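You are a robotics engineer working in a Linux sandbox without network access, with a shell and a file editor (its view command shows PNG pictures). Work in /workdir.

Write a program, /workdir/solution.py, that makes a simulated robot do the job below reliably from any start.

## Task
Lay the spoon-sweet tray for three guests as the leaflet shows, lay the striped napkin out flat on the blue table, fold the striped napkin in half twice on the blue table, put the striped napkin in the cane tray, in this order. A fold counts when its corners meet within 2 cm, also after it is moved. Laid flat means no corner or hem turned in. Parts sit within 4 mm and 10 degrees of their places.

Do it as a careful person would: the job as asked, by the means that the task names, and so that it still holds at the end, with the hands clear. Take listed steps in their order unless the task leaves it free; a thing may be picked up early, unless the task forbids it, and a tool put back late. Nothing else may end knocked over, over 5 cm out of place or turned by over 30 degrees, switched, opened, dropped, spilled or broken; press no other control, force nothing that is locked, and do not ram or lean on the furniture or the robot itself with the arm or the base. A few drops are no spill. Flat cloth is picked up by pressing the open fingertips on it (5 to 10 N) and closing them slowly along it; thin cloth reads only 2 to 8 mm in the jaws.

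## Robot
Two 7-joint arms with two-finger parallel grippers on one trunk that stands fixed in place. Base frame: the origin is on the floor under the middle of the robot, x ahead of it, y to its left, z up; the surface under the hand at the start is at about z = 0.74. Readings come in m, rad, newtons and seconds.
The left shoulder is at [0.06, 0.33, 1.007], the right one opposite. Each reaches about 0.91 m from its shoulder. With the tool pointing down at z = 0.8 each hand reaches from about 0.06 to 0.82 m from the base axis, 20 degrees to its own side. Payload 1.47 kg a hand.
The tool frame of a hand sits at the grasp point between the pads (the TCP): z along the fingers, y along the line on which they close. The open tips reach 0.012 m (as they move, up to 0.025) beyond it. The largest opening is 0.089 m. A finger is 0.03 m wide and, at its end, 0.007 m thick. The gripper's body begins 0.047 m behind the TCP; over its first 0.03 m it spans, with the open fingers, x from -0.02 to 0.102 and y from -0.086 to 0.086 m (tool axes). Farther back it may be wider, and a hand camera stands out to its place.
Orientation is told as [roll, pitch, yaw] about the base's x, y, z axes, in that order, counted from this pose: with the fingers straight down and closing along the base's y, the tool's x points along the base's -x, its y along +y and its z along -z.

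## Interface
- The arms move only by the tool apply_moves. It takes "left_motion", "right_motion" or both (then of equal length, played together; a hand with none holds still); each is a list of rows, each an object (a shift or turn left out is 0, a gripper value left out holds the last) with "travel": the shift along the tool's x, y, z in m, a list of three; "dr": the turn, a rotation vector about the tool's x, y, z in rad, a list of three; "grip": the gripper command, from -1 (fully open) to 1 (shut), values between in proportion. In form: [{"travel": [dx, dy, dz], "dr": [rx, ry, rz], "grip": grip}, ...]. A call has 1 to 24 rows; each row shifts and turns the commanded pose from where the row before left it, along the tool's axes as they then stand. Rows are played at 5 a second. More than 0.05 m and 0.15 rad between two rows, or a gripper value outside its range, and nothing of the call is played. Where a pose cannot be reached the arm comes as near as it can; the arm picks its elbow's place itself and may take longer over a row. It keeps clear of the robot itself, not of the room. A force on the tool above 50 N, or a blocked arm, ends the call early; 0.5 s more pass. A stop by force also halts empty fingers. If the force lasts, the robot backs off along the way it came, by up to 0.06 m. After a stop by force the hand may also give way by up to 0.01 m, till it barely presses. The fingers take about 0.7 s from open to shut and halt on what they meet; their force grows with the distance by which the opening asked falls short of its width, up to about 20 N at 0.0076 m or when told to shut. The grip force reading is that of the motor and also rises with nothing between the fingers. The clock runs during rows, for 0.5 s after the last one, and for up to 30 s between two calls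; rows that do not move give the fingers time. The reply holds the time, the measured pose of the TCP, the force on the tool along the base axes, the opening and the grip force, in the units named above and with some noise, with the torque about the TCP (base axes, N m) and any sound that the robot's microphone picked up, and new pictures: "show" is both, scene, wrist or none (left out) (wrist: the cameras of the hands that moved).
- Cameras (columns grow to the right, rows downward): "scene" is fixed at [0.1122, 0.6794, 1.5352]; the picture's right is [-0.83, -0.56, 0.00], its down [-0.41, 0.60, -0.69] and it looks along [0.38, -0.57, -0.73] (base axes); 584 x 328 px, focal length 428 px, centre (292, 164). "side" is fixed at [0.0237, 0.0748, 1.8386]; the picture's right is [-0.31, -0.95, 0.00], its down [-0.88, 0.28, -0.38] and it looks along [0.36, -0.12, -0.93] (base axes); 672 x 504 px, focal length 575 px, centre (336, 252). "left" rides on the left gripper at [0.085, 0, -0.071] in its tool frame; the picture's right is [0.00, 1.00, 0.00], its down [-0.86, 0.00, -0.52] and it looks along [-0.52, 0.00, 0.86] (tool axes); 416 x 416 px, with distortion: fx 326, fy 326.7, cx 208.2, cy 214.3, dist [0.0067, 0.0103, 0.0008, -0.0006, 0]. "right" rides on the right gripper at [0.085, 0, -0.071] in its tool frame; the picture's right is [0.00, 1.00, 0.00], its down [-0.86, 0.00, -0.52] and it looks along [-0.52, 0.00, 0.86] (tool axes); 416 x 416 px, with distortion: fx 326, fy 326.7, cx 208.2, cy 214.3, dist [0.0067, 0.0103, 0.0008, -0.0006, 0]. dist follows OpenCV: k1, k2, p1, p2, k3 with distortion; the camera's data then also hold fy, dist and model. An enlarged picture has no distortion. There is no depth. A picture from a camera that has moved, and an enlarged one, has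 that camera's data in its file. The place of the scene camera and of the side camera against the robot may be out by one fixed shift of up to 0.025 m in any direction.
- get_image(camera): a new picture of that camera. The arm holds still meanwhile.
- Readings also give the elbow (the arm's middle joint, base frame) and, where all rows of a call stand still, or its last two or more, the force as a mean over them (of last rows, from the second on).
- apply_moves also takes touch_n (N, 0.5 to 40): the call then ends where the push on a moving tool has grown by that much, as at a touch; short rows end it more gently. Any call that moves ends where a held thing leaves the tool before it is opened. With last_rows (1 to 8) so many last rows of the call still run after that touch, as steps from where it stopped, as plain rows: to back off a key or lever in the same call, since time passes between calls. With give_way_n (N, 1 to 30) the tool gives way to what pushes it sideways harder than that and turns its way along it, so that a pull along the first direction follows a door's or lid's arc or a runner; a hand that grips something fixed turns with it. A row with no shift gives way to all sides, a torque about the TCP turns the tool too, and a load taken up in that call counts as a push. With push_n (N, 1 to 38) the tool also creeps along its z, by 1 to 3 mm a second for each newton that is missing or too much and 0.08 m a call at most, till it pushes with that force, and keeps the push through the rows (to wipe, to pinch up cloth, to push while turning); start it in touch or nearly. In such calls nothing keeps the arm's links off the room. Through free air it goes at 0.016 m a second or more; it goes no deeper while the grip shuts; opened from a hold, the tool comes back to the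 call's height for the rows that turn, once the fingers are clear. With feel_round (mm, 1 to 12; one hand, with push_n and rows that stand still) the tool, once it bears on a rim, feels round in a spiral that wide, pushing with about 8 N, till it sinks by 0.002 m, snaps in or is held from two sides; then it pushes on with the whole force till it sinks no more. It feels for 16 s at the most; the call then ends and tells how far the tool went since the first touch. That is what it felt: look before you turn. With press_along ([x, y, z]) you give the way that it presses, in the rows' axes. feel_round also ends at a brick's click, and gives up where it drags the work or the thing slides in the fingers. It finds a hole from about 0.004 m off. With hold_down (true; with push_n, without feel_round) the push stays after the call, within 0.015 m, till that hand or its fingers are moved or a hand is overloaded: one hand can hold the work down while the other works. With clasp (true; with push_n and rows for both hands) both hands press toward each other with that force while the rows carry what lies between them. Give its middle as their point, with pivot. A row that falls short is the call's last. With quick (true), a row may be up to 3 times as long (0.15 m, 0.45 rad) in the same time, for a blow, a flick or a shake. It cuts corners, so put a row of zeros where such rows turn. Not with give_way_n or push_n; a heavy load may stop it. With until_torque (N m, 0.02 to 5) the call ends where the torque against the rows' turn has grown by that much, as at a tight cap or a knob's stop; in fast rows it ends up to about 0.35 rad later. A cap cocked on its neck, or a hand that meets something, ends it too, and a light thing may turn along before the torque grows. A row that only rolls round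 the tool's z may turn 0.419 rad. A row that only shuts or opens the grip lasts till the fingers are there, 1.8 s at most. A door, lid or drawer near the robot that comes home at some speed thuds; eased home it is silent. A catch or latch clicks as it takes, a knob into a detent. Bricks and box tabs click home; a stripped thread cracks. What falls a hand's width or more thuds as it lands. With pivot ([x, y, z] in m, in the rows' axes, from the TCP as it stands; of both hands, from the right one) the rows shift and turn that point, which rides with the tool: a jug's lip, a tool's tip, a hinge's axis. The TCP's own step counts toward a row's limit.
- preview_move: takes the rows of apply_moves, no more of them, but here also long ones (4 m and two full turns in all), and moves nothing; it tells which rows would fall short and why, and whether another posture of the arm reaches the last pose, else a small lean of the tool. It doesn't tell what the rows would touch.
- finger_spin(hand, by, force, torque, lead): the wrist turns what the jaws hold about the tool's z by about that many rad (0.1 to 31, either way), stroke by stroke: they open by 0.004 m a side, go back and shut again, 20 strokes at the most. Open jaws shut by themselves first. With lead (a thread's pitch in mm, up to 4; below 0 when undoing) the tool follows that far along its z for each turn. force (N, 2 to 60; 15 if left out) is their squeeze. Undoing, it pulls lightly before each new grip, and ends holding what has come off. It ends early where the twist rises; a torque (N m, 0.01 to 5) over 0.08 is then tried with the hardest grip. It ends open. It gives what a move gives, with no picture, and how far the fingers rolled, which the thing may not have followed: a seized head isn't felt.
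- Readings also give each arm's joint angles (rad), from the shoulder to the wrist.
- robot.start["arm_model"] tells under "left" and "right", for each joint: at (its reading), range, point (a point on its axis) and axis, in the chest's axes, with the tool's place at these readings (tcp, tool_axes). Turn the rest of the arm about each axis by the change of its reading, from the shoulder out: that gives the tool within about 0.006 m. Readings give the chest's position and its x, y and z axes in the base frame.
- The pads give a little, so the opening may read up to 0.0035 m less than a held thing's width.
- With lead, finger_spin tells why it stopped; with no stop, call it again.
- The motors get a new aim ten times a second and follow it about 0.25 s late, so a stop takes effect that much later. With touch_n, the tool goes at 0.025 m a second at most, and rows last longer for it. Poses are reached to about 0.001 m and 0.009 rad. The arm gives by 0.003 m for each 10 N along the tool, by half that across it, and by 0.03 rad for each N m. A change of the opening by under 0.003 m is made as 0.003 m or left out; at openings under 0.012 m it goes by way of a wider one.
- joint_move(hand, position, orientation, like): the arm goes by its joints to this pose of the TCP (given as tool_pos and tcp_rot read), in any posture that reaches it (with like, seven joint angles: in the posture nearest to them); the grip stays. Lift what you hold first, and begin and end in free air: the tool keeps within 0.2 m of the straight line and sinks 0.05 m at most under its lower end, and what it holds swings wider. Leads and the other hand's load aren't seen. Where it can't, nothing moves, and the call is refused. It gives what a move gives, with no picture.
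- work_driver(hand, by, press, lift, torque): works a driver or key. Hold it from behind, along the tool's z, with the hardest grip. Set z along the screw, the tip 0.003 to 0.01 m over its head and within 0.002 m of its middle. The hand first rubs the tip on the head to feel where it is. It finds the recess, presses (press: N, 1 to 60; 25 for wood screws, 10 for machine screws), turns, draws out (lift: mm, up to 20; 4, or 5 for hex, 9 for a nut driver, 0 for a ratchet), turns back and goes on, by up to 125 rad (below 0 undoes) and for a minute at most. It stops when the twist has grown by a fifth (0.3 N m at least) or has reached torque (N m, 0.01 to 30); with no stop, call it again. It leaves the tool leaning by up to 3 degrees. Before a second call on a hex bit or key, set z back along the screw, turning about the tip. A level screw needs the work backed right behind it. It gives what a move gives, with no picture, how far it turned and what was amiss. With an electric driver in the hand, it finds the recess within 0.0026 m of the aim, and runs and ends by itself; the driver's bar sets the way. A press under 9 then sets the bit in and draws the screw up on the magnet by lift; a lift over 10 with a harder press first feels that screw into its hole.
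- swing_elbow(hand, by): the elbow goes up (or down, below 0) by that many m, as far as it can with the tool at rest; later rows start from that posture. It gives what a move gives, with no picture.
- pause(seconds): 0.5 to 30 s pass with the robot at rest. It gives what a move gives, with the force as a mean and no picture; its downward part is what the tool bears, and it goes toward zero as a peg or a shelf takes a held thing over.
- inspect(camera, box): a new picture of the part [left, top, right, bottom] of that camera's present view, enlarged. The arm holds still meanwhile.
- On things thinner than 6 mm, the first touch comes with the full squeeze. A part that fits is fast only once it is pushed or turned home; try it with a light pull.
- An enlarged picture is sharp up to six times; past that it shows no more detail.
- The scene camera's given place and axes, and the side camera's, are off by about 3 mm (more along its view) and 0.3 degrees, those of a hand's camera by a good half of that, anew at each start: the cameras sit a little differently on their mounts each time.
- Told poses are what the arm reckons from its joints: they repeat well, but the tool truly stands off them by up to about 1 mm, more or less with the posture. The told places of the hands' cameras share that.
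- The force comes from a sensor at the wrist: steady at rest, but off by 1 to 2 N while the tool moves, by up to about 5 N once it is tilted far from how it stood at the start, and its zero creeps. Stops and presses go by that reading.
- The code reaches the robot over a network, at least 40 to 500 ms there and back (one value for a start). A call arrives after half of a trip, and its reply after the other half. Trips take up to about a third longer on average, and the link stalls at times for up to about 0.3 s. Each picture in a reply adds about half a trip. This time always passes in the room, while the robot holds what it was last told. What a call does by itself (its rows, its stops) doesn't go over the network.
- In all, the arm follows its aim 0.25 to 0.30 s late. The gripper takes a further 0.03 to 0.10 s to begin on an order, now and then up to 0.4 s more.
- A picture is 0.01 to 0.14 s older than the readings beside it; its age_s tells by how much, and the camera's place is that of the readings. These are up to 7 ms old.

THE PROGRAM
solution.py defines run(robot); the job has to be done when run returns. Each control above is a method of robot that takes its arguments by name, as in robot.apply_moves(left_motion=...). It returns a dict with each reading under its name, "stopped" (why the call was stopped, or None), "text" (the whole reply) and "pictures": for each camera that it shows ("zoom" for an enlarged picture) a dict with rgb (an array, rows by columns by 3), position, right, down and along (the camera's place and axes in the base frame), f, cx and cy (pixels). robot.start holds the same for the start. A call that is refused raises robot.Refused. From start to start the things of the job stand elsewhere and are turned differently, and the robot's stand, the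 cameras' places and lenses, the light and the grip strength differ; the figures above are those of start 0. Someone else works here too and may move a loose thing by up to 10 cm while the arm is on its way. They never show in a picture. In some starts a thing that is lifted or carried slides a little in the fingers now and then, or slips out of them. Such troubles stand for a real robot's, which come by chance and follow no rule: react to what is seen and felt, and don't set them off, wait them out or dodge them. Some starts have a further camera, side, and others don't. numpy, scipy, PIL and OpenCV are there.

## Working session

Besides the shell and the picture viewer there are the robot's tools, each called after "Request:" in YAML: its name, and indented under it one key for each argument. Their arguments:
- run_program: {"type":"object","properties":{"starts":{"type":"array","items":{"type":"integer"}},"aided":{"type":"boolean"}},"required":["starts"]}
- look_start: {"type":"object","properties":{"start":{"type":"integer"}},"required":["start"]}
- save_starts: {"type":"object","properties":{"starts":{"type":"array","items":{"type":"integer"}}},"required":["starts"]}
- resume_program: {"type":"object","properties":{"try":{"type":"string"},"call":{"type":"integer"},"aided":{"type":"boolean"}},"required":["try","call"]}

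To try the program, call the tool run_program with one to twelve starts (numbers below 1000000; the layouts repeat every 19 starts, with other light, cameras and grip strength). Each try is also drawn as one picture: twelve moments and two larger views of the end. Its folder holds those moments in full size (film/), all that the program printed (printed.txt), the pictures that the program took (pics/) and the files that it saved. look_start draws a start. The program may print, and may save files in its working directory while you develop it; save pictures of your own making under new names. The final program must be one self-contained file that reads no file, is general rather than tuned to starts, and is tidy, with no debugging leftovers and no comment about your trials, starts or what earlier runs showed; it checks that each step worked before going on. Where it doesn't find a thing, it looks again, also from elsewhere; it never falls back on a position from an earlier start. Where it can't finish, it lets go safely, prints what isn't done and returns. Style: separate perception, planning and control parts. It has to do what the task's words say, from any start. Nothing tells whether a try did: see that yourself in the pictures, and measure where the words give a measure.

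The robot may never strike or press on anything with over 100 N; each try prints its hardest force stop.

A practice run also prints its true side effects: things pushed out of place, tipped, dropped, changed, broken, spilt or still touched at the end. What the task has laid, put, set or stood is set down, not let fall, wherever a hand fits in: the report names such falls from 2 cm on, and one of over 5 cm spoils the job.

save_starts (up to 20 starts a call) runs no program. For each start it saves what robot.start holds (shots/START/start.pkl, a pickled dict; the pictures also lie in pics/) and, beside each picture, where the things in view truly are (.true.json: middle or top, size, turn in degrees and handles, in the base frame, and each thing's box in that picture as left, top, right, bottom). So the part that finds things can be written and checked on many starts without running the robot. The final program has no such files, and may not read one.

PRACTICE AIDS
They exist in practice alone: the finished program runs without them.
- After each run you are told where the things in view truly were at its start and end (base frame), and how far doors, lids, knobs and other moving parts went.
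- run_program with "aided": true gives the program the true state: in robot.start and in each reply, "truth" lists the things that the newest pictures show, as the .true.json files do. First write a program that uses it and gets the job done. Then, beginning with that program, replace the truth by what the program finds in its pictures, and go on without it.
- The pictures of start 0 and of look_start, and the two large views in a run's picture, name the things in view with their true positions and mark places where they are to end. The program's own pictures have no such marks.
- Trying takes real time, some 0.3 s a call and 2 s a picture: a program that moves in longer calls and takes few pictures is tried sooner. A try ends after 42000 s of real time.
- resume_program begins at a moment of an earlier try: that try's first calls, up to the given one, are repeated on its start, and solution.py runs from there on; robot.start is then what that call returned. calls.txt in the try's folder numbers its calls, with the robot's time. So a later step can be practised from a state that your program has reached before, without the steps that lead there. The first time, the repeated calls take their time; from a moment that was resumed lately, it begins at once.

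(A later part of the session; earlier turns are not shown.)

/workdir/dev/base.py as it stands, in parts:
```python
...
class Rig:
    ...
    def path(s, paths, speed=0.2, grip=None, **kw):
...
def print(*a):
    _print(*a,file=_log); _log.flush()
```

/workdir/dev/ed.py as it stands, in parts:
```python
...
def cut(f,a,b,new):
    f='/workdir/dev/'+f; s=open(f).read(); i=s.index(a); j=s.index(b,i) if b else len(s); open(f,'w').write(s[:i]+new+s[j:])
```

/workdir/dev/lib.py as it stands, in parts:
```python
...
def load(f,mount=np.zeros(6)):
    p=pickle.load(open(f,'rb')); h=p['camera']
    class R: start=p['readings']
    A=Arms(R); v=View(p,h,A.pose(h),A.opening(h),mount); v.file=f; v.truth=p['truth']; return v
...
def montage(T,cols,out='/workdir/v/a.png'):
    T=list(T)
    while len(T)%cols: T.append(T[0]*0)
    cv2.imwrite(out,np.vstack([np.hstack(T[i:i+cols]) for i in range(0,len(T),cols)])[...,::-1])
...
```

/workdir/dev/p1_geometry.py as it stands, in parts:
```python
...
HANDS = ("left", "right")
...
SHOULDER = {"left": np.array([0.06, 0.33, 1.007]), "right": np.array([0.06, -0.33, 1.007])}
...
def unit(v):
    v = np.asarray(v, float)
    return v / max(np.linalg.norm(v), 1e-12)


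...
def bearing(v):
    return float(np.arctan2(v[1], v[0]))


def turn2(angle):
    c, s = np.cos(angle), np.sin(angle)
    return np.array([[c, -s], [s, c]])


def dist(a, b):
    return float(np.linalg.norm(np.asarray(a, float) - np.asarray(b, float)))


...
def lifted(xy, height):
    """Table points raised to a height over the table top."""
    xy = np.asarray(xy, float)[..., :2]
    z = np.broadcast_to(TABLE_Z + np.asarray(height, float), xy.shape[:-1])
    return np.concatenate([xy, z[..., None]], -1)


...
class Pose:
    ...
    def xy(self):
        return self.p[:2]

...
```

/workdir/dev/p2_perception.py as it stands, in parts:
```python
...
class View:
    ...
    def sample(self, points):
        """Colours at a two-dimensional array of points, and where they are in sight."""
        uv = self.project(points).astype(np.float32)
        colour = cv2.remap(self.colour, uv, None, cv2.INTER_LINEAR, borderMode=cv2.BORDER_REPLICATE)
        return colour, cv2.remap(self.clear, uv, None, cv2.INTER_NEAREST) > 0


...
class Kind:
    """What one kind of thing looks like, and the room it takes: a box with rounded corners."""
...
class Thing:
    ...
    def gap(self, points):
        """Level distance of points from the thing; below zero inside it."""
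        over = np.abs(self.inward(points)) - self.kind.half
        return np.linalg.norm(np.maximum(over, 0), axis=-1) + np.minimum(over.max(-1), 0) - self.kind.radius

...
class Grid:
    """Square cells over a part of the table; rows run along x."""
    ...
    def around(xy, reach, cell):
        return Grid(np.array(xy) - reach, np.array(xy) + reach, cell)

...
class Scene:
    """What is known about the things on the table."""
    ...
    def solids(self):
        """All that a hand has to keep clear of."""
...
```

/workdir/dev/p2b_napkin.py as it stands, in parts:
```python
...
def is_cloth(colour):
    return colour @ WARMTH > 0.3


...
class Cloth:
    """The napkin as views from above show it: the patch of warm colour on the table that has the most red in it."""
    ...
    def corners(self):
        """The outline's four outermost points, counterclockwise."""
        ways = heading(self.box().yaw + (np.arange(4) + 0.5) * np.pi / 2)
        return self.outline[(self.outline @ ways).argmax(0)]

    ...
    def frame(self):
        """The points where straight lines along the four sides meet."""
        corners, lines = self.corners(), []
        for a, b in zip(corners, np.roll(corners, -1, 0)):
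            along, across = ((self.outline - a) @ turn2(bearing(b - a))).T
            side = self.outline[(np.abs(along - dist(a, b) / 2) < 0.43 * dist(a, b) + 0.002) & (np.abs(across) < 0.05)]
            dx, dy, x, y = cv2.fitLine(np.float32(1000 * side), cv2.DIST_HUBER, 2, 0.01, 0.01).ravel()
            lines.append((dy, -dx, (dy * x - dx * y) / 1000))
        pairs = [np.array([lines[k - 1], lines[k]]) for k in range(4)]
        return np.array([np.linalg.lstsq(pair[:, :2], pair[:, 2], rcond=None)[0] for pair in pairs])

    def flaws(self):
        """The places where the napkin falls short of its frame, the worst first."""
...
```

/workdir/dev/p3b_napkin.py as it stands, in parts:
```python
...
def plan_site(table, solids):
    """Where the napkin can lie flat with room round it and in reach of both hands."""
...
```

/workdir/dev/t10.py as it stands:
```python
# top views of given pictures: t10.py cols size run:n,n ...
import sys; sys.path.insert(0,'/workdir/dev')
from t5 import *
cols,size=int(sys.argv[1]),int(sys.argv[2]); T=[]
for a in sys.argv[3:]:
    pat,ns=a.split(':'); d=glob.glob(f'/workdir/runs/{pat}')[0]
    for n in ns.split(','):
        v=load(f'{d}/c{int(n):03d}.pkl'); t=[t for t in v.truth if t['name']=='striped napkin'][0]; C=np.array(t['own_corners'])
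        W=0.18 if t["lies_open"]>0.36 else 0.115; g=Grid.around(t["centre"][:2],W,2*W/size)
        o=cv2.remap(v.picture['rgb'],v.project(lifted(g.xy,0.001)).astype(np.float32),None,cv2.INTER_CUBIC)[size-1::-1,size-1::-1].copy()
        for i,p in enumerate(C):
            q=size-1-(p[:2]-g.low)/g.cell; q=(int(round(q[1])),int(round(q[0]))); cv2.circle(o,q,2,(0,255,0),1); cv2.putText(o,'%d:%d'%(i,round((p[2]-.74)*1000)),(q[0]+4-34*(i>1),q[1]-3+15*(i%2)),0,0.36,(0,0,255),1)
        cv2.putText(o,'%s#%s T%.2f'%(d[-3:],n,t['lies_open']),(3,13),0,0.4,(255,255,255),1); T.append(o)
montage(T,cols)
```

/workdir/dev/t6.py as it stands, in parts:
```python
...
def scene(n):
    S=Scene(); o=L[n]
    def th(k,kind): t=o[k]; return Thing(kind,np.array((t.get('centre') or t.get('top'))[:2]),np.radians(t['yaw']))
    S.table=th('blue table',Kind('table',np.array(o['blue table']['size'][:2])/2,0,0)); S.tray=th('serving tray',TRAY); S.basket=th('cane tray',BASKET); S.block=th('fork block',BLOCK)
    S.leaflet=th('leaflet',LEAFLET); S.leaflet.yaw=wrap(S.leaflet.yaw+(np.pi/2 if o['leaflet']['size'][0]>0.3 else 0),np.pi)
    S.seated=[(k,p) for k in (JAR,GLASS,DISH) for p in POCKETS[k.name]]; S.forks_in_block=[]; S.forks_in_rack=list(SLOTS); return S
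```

View /workdir/v/a.png

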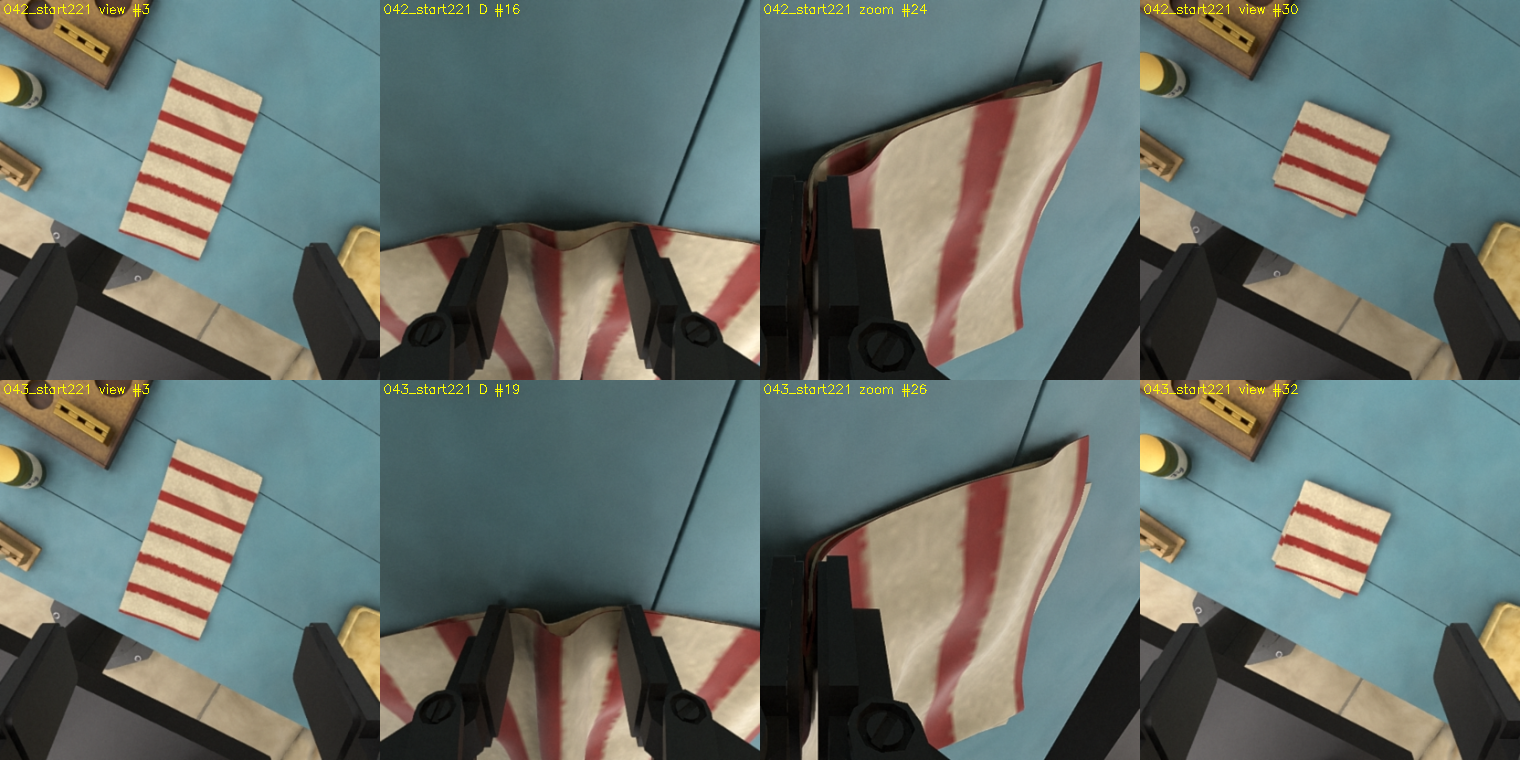

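```bash
cd /workdir; export OMP_NUM_THREADS=1
python3 dev/t10.py 6 250 '036_start220:196,215,237' '036_start222:399,421,443' '036_start227:358,380,399' '036_start228:253,273,293' '036_start230:458,478,498' '036_start223:406,444,568'; for s in 220 222 227 228 230; do grep "^SITE" runs/036_start$s/log.txt; grep "^EDGE" runs/036_start$s/log.txt | sed -n '22,25p'; done
```

```text
SITE [ 0.416 -0.292] 0.5
EDGE Tip(0.237 -0.254 t1.4 l0.99) Tip(0.479 -0.121 t1.5 l1.00) 2.9838 -0.041
EDGE Tip(0.237 -0.254 t1.4 l0.99) Tip(0.353 -0.470 t1.5 l0.40) 2.0443 0.019
EDGE Tip(0.480 -0.113 t1.5 l1.00) Tip(0.240 -0.244 t1.4 l0.94) 2.9484 -0.0323
EDGE Tip(0.240 -0.244 t1.4 l0.94) Tip(0.480 -0.113 t1.5 l1.00) 2.9484 -0.0379
SITE [ 0.404 -0.308] 0.5
EDGE Tip(0.386 -0.146 t1.3 l1.00) Tip(0.532 -0.368 t1.3 l1.00) 2.8841 -0.0062
EDGE Tip(0.371 -0.489 t1.4 l0.23) Tip(0.532 -0.368 t1.3 l1.00) 1.8873 -0.1312
EDGE Tip(0.532 -0.368 t1.3 l1.00) Tip(0.371 -0.489 t1.4 l0.23) 1.8873 -0.1035
EDGE Tip(0.386 -0.146 t1.3 l1.00) Tip(0.244 -0.273 t0.9 l0.13) 1.2418 -0.0345
SITE [ 0.484 -0.296] 0.6
EDGE Tip(0.329 -0.263 t1.2 l0.20) Tip(0.661 -0.324 t1.9 l0.15) -0.4826 -0.0143
EDGE Tip(0.520 -0.517 t0.9 l0.33) Tip(0.656 -0.293 t1.9 l0.15) 1.3067 -0.2316
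EDGE Tip(0.656 -0.293 t1.9 l0.15) Tip(0.520 -0.517 t0.9 l0.33) 1.3067 -0.1558
EDGE Tip(0.348 -0.454 t1.6 l0.29) Tip(0.520 -0.517 t0.9 l0.33) 1.2058 -0.1309
SITE [ 0.412 -0.304] 0.2
EDGE Tip(0.255 -0.209 t1.5 l0.84) Tip(0.525 -0.168 t1.4 l1.00) 2.7815 -0.0086
EDGE Tip(0.525 -0.168 t1.4 l1.00) Tip(0.556 -0.398 t1.3 l0.57) 2.566 0.0178
EDGE Tip(0.517 -0.161 t1.5 l1.00) Tip(0.253 -0.219 t1.4 l0.90) 2.9209 -0.0177
EDGE Tip(0.253 -0.219 t1.4 l0.90) Tip(0.517 -0.161 t1.5 l1.00) 2.9209 -0.0135
SITE [ 0.48 -0.22] 0.45
EDGE Tip(0.423 -0.392 t1.3 l0.77) Tip(0.630 -0.267 t0.9 l0.11) 1.4936 -0.0698
EDGE Tip(0.630 -0.267 t0.9 l0.11) Tip(0.423 -0.392 t1.3 l0.77) 1.4936 -0.0871
EDGE Tip(0.636 -0.227 t0.7 l0.45) Tip(0.423 -0.392 t1.3 l0.77) 1.2284 -0.0723
EDGE Tip(0.423 -0.392 t1.3 l0.77) Tip(0.636 -0.227 t0.7 l0.45) 1.2284 -0.0711
```

View /workdir/v/a.png

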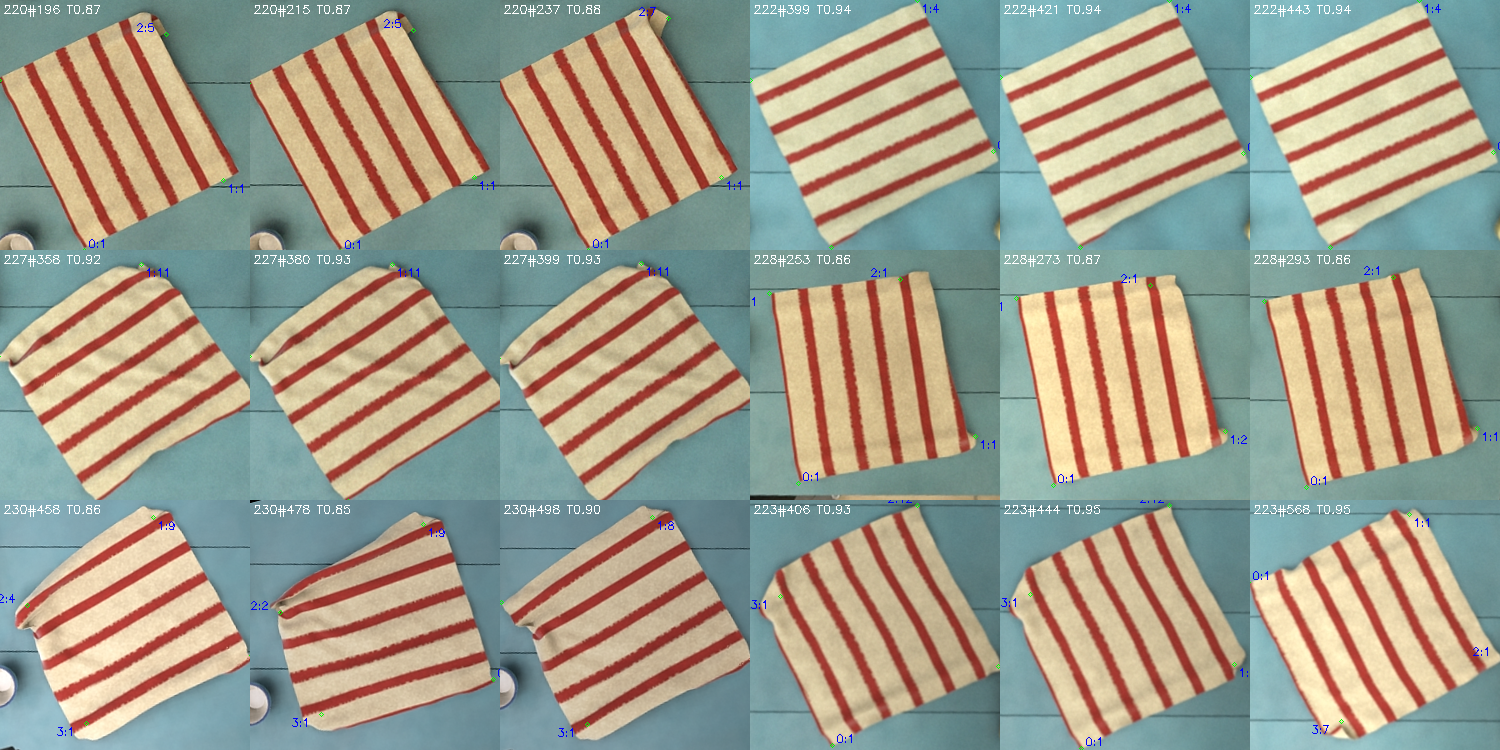

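```bash
cd /workdir; cat dev/t6.py | head -50; cat dev/p3_planning.py; grep -h "^SITE" runs/03[1-4]*/log.txt | awk '{print $2,$3,$4,$5}' | tr '\n' ';'
```

```text
import sys,time; sys.path.insert(0,'/workdir/dev')
from t5 import *
Line.__repr__ = lambda s: 'Line(%.3f %.3f y%.2f s%.3f h%.3f)' % (*s.middle, s.yaw, s.span, s.height)
class Sq(Cloth):
    def __init__(s,site,half):
        s.grid=Grid.around(site.xy,0.3,0.001); s.mask=(np.abs(site.inward(s.grid.xy))<half).all(-1); s.centre=site.xy; s.red=s.mask*0.0
        s.outline=s.grid.xy[s.mask&~ndimage.binary_erosion(s.mask)]; s.inside=(ndimage.distance_transform_edt(s.mask)-ndimage.distance_transform_edt(~s.mask))*0.001
L=pickle.load(open('/workdir/dev/layouts.pk','rb'))
def scene(n):
    S=Scene(); o=L[n]
    def th(k,kind): t=o[k]; return Thing(kind,np.array((t.get('centre') or t.get('top'))[:2]),np.radians(t['yaw']))
    S.table=th('blue table',Kind('table',np.array(o['blue table']['size'][:2])/2,0,0)); S.tray=th('serving tray',TRAY); S.basket=th('cane tray',BASKET); S.block=th('fork block',BLOCK)
    S.leaflet=th('leaflet',LEAFLET); S.leaflet.yaw=wrap(S.leaflet.yaw+(np.pi/2 if o['leaflet']['size'][0]>0.3 else 0),np.pi)
    S.seated=[(k,p) for k in (JAR,GLASS,DISH) for p in POCKETS[k.name]]; S.forks_in_block=[]; S.forks_in_rack=list(SLOTS); return S


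# ======================================================================================
# Planning
# ======================================================================================

PARKED = {"left": Pose([0.25, 0.62, 1.10], 4.1), "right": Pose([0.25, -0.62, 1.10], 2.2)}
SURVEY_SPOTS = {"left": [(0.38, 0.32), (0.38, 0.08), (0.62, 0.08), (0.84, 0.14), (0.62, 0.32), (0.62, 0.55), (0.38, 0.55)],
                "right": [(0.38, -0.45), (0.62, -0.45), (0.62, -0.18), (0.38, -0.18)]}
TILTS = (0.0, -0.2, 0.2, -0.4, 0.4, -0.55)
TILT_COST = 5.0


@dataclass
class Grip:
    """How a kind is held: its width, the room left on each side before and after, and how high the fingertips are."""
    width: float
    room_before: float
    room_after: float
    tips_at: float

    def opening(self, room):
        return self.width + 2 * room

    def holds(self, opening):
        return abs(opening - self.width + 0.0015) < 0.004


GRIPS = {"jar": Grip(0.049, 0.008, 0.004, 0.032), "glass": Grip(0.0475, 0.008, 0.004, 0.047),
         "dish": Grip(0.058, 0.007, 0.003, 0.018), "fork": Grip(0.0105, 0.01, 0.007, 0.072)}


def hand_points(opening):
    """Points on the outside of fingers, gripper, camera and wrist, in the tool's frame."""
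    tip = tip_length(opening)
    points = [(x, side * min(opening / 2 + out, 0.086), tip - back) for side in (-1, 1) for x in (-0.015, 0, 0.015)
              for out, back in ((0, 0), (0.007, 0), (0.013, 0.01), (0.013, 0.025), (0.014, 0.04),
                                (0.022, 0.052), (0.034, 0.064), (0.048, 0.078))]
    points += [(x, y, -0.047) for x in (-0.022, 0, 0.022) for y in np.linspace(-0.05, 0.05, 5)]
    points += [(x, y, z) for x, z in ((-0.046, -0.07), (0.068, -0.06), (0.09, -0.052), (0.103, -0.075))
               for y in (-0.018, 0, 0.018)]
    points += [(*(0.055 * heading(angle)), z) for angle in np.arange(8) * np.pi / 4 for z in (-0.11, -0.17, -0.24)]
    return np.array(points)


def clearance(poses, body, solids):
    """For each pose, the least distance from points that ride with the tool to the solids."""
    points = np.array([pose.p + body @ pose.R.T for pose in poses])
    least = np.full(len(poses), 1.0)
    for solid in solids:
        if solid.gap(np.array([pose.xy for pose in poses])).min() > 0.2:
            continue
        gap, over = solid.gap(points), points[..., 2] - TABLE_Z - solid.lift - solid.kind.height
        apart = np.hypot(np.maximum(gap, 0), np.maximum(over, 0)) + np.minimum(np.maximum(gap, over), 0)
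        least = np.minimum(least, apart.min(1))
    return least


def apart_from(solids, thing):
    """The solids without the thing itself, what it stands on, and the forks in its row."""
    return [solid for solid in solids if solid.gap(thing.xy) > (0.05 if solid.kind is thing.kind is FORK else 0)]


def room_alone(hand, pose):
    """The margin of a pose that one hand takes while the other is parked."""
    margin = reach_margin(hand, pose)
    return min(margin, arms_apart({**PARKED, hand: pose})) if margin > 0 and SIDE[hand] * pose.p[1] < 0 else margin


def grasp_pose(thing, yaw, tilt):
    grip = GRIPS[thing.kind.name]
    rise = (tip_length(grip.width) if abs(tilt) < 0.3 or grip.tips_at < 0.02 else 0.018) * np.cos(tilt)
    rise += 0.015 * abs(np.sin(tilt)) * (grip.tips_at < 0.02)
    return Pose(lifted(thing.xy, thing.lift + grip.tips_at + rise), yaw, heading(yaw) * tilt)


def best_grasp(hand, thing, tilt, room, solids):
    """The cheapest way to have the open jaws around a thing, and its cost."""
    yaws = thing.yaw + np.arange(0, 2 * np.pi, np.pi if thing.kind is FORK else np.pi / 36)
    poses = [grasp_pose(thing, yaw, tilt) for yaw in yaws]
    reach = np.array([min(room_alone(hand, pose), room_alone(hand, pose.moved(up=0.11))) for pose in poses])
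    clear = clearance(poses, hand_points(GRIPS[thing.kind.name].opening(room)), apart_from(solids, thing))
    twist = np.array([abs(arm_posture(hand, pose)[2] - np.pi) for pose in poses])
    in_row = [solid.xy - thing.xy for solid in solids if solid.kind is thing.kind is FORK and dist(solid.xy, thing.xy) < 0.06]
    hidden = np.array([any(offset @ heading(yaw) < -0.01 for offset in in_row) for yaw in yaws])
    cost = (2e4 * np.maximum(0.015 - clear, 0) ** 2 + 50 * (clear < 0.001) + 40 * np.maximum(0.03 - reach, 0)
            + 1000 * (reach < 0) + 0.1 * twist + TILT_COST * abs(tilt) + 2 * hidden)
    return poses[cost.argmin()], cost.min()


@dataclass
class Transfer:
    hand: str
    tilt: float
    pick: Pose
    place: Pose
    cost: float


def plan_transfer(part, goal, solids, hands=HANDS):
    """Chooses the hand, its tilt, and how it stands at a part and at the part's goal."""
    grip, plans = GRIPS[part.kind.name], []
    for tilt in TILTS:
        if plans and min(plan.cost for plan in plans) < 2 * TILT_COST * abs(tilt):
            continue
        for hand in hands:
            pick, pick_cost = best_grasp(hand, part, tilt, grip.room_before, solids)
            place, place_cost = best_grasp(hand, goal, tilt, grip.room_after, apart_from(solids, part))
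            plans.append(Transfer(hand, tilt, pick, place, pick_cost + place_cost + 0.3 * (hand == "right")))
    return min(plans, key=lambda plan: plan.cost)


def plan_route(hand, start, goal, body, solids, margin=0.02):
    """Poses that lead up, across and down, no higher than the things in between ask for."""
    goal = wound(hand, goal)
    count = int(max(dist(start.xy, goal.xy) / 0.02, abs(goal.yaw - start.yaw) / 0.2)) + 2
    line = [start.mix(goal, t) for t in np.linspace(0, 1, count)]
    nearest = min(0.26, *(dist(pose.xy, SHOULDER[hand][:2]) for pose in (start, goal)))
    for i, pose in enumerate(line):
        out = pose.xy - SHOULDER[hand][:2]
        line[i] = pose.moved(unit(out) * max(nearest - np.linalg.norm(out), 0))
    height = min(start.height, goal.height)
    while height < 0.36 and clearance([pose.at_height(height) for pose in line], body, solids).min() < margin:
        height += 0.01
    first, last = max(start.height, height), max(goal.height, height)
    across = [line[i].at_height(first + (last - first) * i / (count - 1)) for i in (*range(0, count - 1, 6), count - 1)]
    return across + [goal]


def bare_spot(near, radius, scene):
    """The nearest place on the table with nothing within a radius."""
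    spots = near + patch(*[np.arange(-0.4, 0.4, 0.01)] * 2)
    room = np.min([-scene.table.gap(spots), np.linalg.norm(spots - scene.napkin, axis=1) - 0.14,
                   *(solid.gap(spots) for solid in scene.solids())], 0)
    return spots[(np.linalg.norm(spots - near, axis=1) + 100 * np.maximum(radius - room, 0)).argmin()]


def survey_pose(hand, spot, slant):
    out = spot - SHOULDER[hand][:2]
    return viewing_pose(lifted(spot, 0), 0.47, bearing(out) + np.pi, slant - 2 * max(np.linalg.norm(out) - 0.62, 0), 0.08)


def calibration_poses(hand, tray, solids):
    """Upright poses over the tray, at two heights and turned both ways."""
    out = tray.xy - SHOULDER[hand][:2]
    for radius, low in itertools.product(np.arange(np.clip(np.linalg.norm(out), 0.31, 0.68), 0.3, -0.01), (0.11, 0.15, 0.19)):
        spot = SHOULDER[hand][:2] + unit(out) * radius
        poses = [Pose(lifted(spot, low + rise), bearing(out) + turn * np.pi)
                 for turn, rise in ((0.5, 0.13), (0.5, 0.0), (1.0, 0.0), (1.5, 0.0), (1.5, 0.13))]
        if (min(reach_margin(hand, pose) for pose in poses) > 0.01
                and clearance(poses, hand_points(MAX_OPENING), solids).min() > 0.015):
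            break
    return poses

[ 0.484 -0.096] -0.0;[ 0.428 -0.272] 0.55;[ 0.416 -0.292] 0.5;[ 0.48 -0.164] 0.35;[ 0.408 -0.304] 0.5;[ 0.46 -0.216] 0.45;[ 0.536 -0.292] 0.65;[ 0.48 -0.172] 0.4;[ 0.48 -0.072] -0.0;[ 0.488 -0.308] 0.6;[ 0.444 -0.248] 0.5;[ 0.492 -0.144] -0.0;[ 0.468 -0.2 ];[ 0.488 -0.072] 0.15;[ 0.488 -0.16 ];[ 0.448 -0.24 ];[ 0.5 -0.188] 0.1;[ 0.512 -0.136] 0.2;[ 0.488 -0.1 ];[ 0.428 -0.272] 0.55;[ 0.448 -0.24 ];[ 0.416 -0.292] 0.5;[ 0.48 -0.164] 0.35;[ 0.404 -0.308] 0.5;[ 0.488 -0.108] 0.25;[ 0.536 -0.296] 0.65;[ 0.476 -0.176] 0.4;[ 0.444 -0.248] 0.5;[ 0.488 -0.304] 0.6;[ 0.448 -0.24 ];[ 0.528 -0.24 ];[ 0.468 -0.2 ];[ 0.488 -0.072] 0.15;[ 0.54 -0.244] 0.6;[ 0.416 -0.292] 0.5;[ 0.448 -0.24 ];[ 0.484 -0.184] -0.0;[ 0.516 -0.14 ];[ 0.488 -0.1 ];[ 0.428 -0.272] 0.55;[ 0.448 -0.24 ];[ 0.48 -0.164] 0.35;[ 0.404 -0.308] 0.5;[ 0.488 -0.108] 0.25;[ 0.536 -0.296] 0.65;[ 0.48 -0.164] 0.35;[ 0.444 -0.248] 0.5;
```

```bash
cd /workdir; export OMP_NUM_THREADS=1; cat > dev/t35.py <<'EOF'
# layout maps with site, best free circle
import sys; sys.path.insert(0,'/workdir/dev')
from t6 import *
T=[]; k=200
px=lambda p:np.int32(np.c_[(0.75-np.atleast_2d(p)[:,1])*k,(1.05-np.atleast_2d(p)[:,0])*k])
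for n in range(19):
    S=scene(n); im=np.full((200,300,3),255,np.uint8); others=[s for s in S.solids() if s is not S.basket]
    for t,c in ((S.table,(180,220,255)),(S.tray,(140,90,30)),(S.block,(200,150,0)),(S.basket,(220,220,100)),(S.leaflet,(90,90,90))): cv2.fillPoly(im,[px(t.corners()[:,:2])],c)
    site=plan_site(S.table,others); s2=plan_site(S.table,[o for o in others if o is not S.block])
    cv2.polylines(im,[px(site.corners()[:,:2])],True,(255,0,0)); cv2.polylines(im,[px(s2.corners()[:,:2])],True,(0,160,0))
    g=Grid((0.3,-0.55),(0.7,0.2),0.005); free=np.min([-S.table.gap(g.xy)+0.01]+[o.gap(g.xy) for o in others],0); m=np.minimum(free,0.195)-0.01*np.linalg.norm(g.xy-site.xy,axis=-1); c=g.xy[np.unravel_index(m.argmax(),m.shape)]
    cv2.circle(im,tuple(map(int,px(c)[0])),int(0.19*k),(0,0,255))
    for h in HANDS: cv2.circle(im,tuple(map(int,px(SHOULDER[h][:2])[0])),4,(0,0,0),-1)
    cv2.putText(im,'%d r%.2f'%(n,m.max()),(120,195),0,0.45,(0,0,0),1); T.append(im)
montage(T,5)
EOF
python3 dev/t35.py
```

```text
(no output)
```

View /workdir/v/a.png

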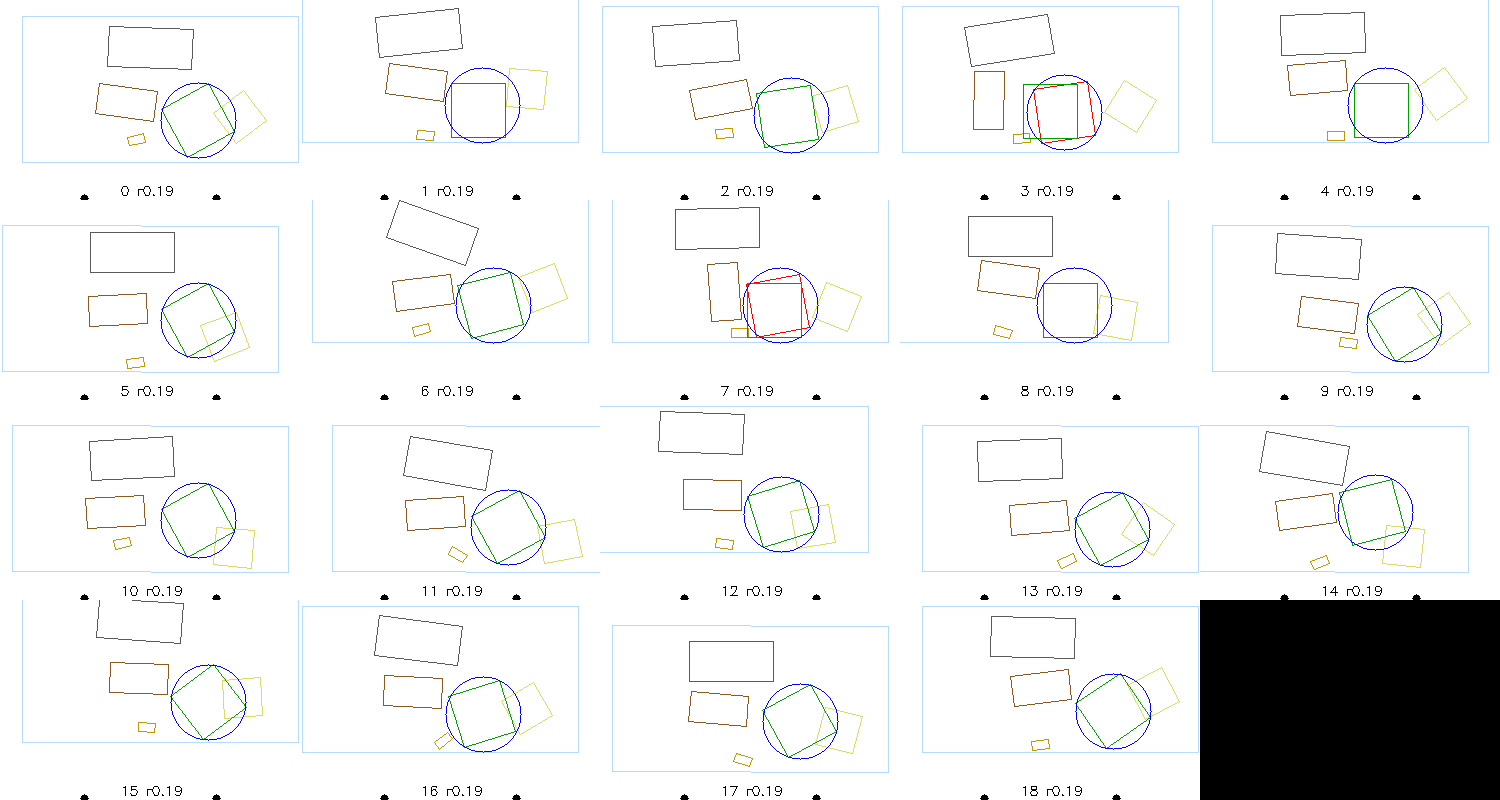

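```bash
cd /workdir; export OMP_NUM_THREADS=1
python3 - <<'EOF'
import sys; sys.path.insert(0,'/workdir/dev')
from ed import *
cut('p2b_napkin.py',"            along, across = ((self.outline - a)","        pairs = ",'''            along, across = ((self.outline - a) @ turn2(bearing(b - a))).T
            on_side = (np.abs(along - dist(a, b) / 2) < 0.43 * dist(a, b) + 0.002) & (np.abs(across) < 0.05)
            along, across, slope, offset = along[on_side], across[on_side], 0.0, np.median(across[on_side])
            for _ in range(6):
                slope, offset = np.polyfit(along, across, 1, w=1 / np.hypot(1, (across - slope * along - offset) / 0.002))
            normal = turn2(bearing(b - a)) @ (-slope, 1)
            lines.append((*normal, normal @ a + offset))
''')
EOF
cat dev/ed.py; sed -n '/def frame/,/def flaws/p' dev/p2b_napkin.py
cat > dev/t36.py <<'EOF'
import sys; sys.path.insert(0,'/workdir/dev')
from t32 import *
S=Scene(); S.table=Thing(Kind('t',(3,3),0,0),np.zeros(2),0); S.solids=lambda:[]
R=[]
for d in sorted(glob.glob('/workdir/runs/036*')):
    for l in open(d+'/log.txt'):
        if l.startswith('SNAP view'): n=int(l.split()[2]); c=None
        if l.startswith('CLOSE'):
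            if c is None:
                v0=load(f'{d}/c{n:03d}.pkl'); t=[t for t in v0.truth if t['name']=='striped napkin'][0]; C=np.array(t['own_corners']); c=Cloth([v0],Grid.around(t['centre'][:2],0.26,0.001),S); Fr=c.frame()
            w=l.split(); v=load(f'{d}/c{int(w[1]):03d}.pkl'); xy=np.array(w[2:4],float); f=Fr[np.linalg.norm(Fr-xy,axis=1).argmin()]; p=C[np.linalg.norm(C[:,:2]-f,axis=1).argmin()]
            g=Grid.around(f,0.06,0.001); col,seen=v.sample(lifted(g.xy,0.001)); m=ndimage.binary_opening(is_cloth(col)&seen,iterations=2)
            if not m.any(): continue
            o=unit(f-Fr.mean(0)); dep=-((g.xy[m]-f)@o).max(); top=-((c.outline-f)@o).max()
            R.append((1000*dist(f,p[:2]),1000*(p[2]-.74),1000*top,1000*dep))
R=np.array(R); print(len(R))
for lo,hi in ((0,3),(3,6),(6,9),(9,13),(13,40)):
    for a,b in ((0,6),(6,12),(12,99)):
        r=R[(R[:,1]>=lo)&(R[:,1]<hi)&(R[:,0]>=a)&(R[:,0]<b)]
        if len(r): print('z',lo,hi,'off',a,b,len(r),'top',np.percentile(r[:,2],(10,50,90)).round(),'close',np.percentile(r[:,3],(10,50,90)).round())
EOF
python3 dev/t36.py
```

```text
def sub(f,a,b,n=1):
    f='/workdir/dev/'+f; s=open(f).read(); assert s.count(a)>=1,(f,a); open(f,'w').write(s.replace(a,b) if n==0 else s.replace(a,b,n))
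def cut(f,a,b,new):
    f='/workdir/dev/'+f; s=open(f).read(); i=s.index(a); j=s.index(b,i) if b else len(s); open(f,'w').write(s[:i]+new+s[j:])
    def frame(self):
        """The points where straight lines along the four sides meet."""
        corners, lines = self.corners(), []
        for a, b in zip(corners, np.roll(corners, -1, 0)):
            along, across = ((self.outline - a) @ turn2(bearing(b - a))).T
            on_side = (np.abs(along - dist(a, b) / 2) < 0.43 * dist(a, b) + 0.002) & (np.abs(across) < 0.05)
            along, across, slope, offset = along[on_side], across[on_side], 0.0, np.median(across[on_side])
            for _ in range(6):
                slope, offset = np.polyfit(along, across, 1, w=1 / np.hypot(1, (across - slope * along - offset) / 0.002))
            normal = turn2(bearing(b - a)) @ (-slope, 1)
            lines.append((*normal, normal @ a + offset))
        pairs = [np.array([lines[k - 1], lines[k]]) for k in range(4)]
        return np.array([np.linalg.lstsq(pair[:, :2], pair[:, 2], rcond=None)[0] for pair in pairs])

    def flaws(self):
118
z 0 3 off 0 6 47 top [0. 2. 5.] close [-78. -66.   3.]
z 0 3 off 6 12 18 top [0. 3. 8.] close [-79. -66.   6.]
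z 0 3 off 12 99 10 top [10. 13. 25.] close [-75.   9.  30.]
z 3 6 off 0 6 11 top [-1.  1.  3.] close [-2.  2.  6.]
z 3 6 off 6 12 2 top [1. 3. 6.] close [-66. -56. -45.]
z 3 6 off 12 99 2 top [5. 7. 9.] close [-71. -34.   3.]
z 6 9 off 0 6 6 top [0. 2. 3.] close [-67. -25.   8.]
z 6 9 off 6 12 3 top [-1.  2.  2.] close [-65. -60.  -3.]
z 6 9 off 12 99 4 top [ 8.  9. 19.] close [-52.  13.  26.]
z 9 13 off 0 6 1 top [-2. -2. -2.] close [6. 6. 6.]
z 9 13 off 6 12 5 top [2. 3. 7.] close [-78. -76.   9.]
z 9 13 off 12 99 5 top [10. 11. 16.] close [-78. -76. -12.]
z 13 40 off 6 12 1 top [-2. -2. -2.] close [10. 10. 10.]
z 13 40 off 12 99 3 top [12. 12. 16.] close [-57.  16.  18.]
```

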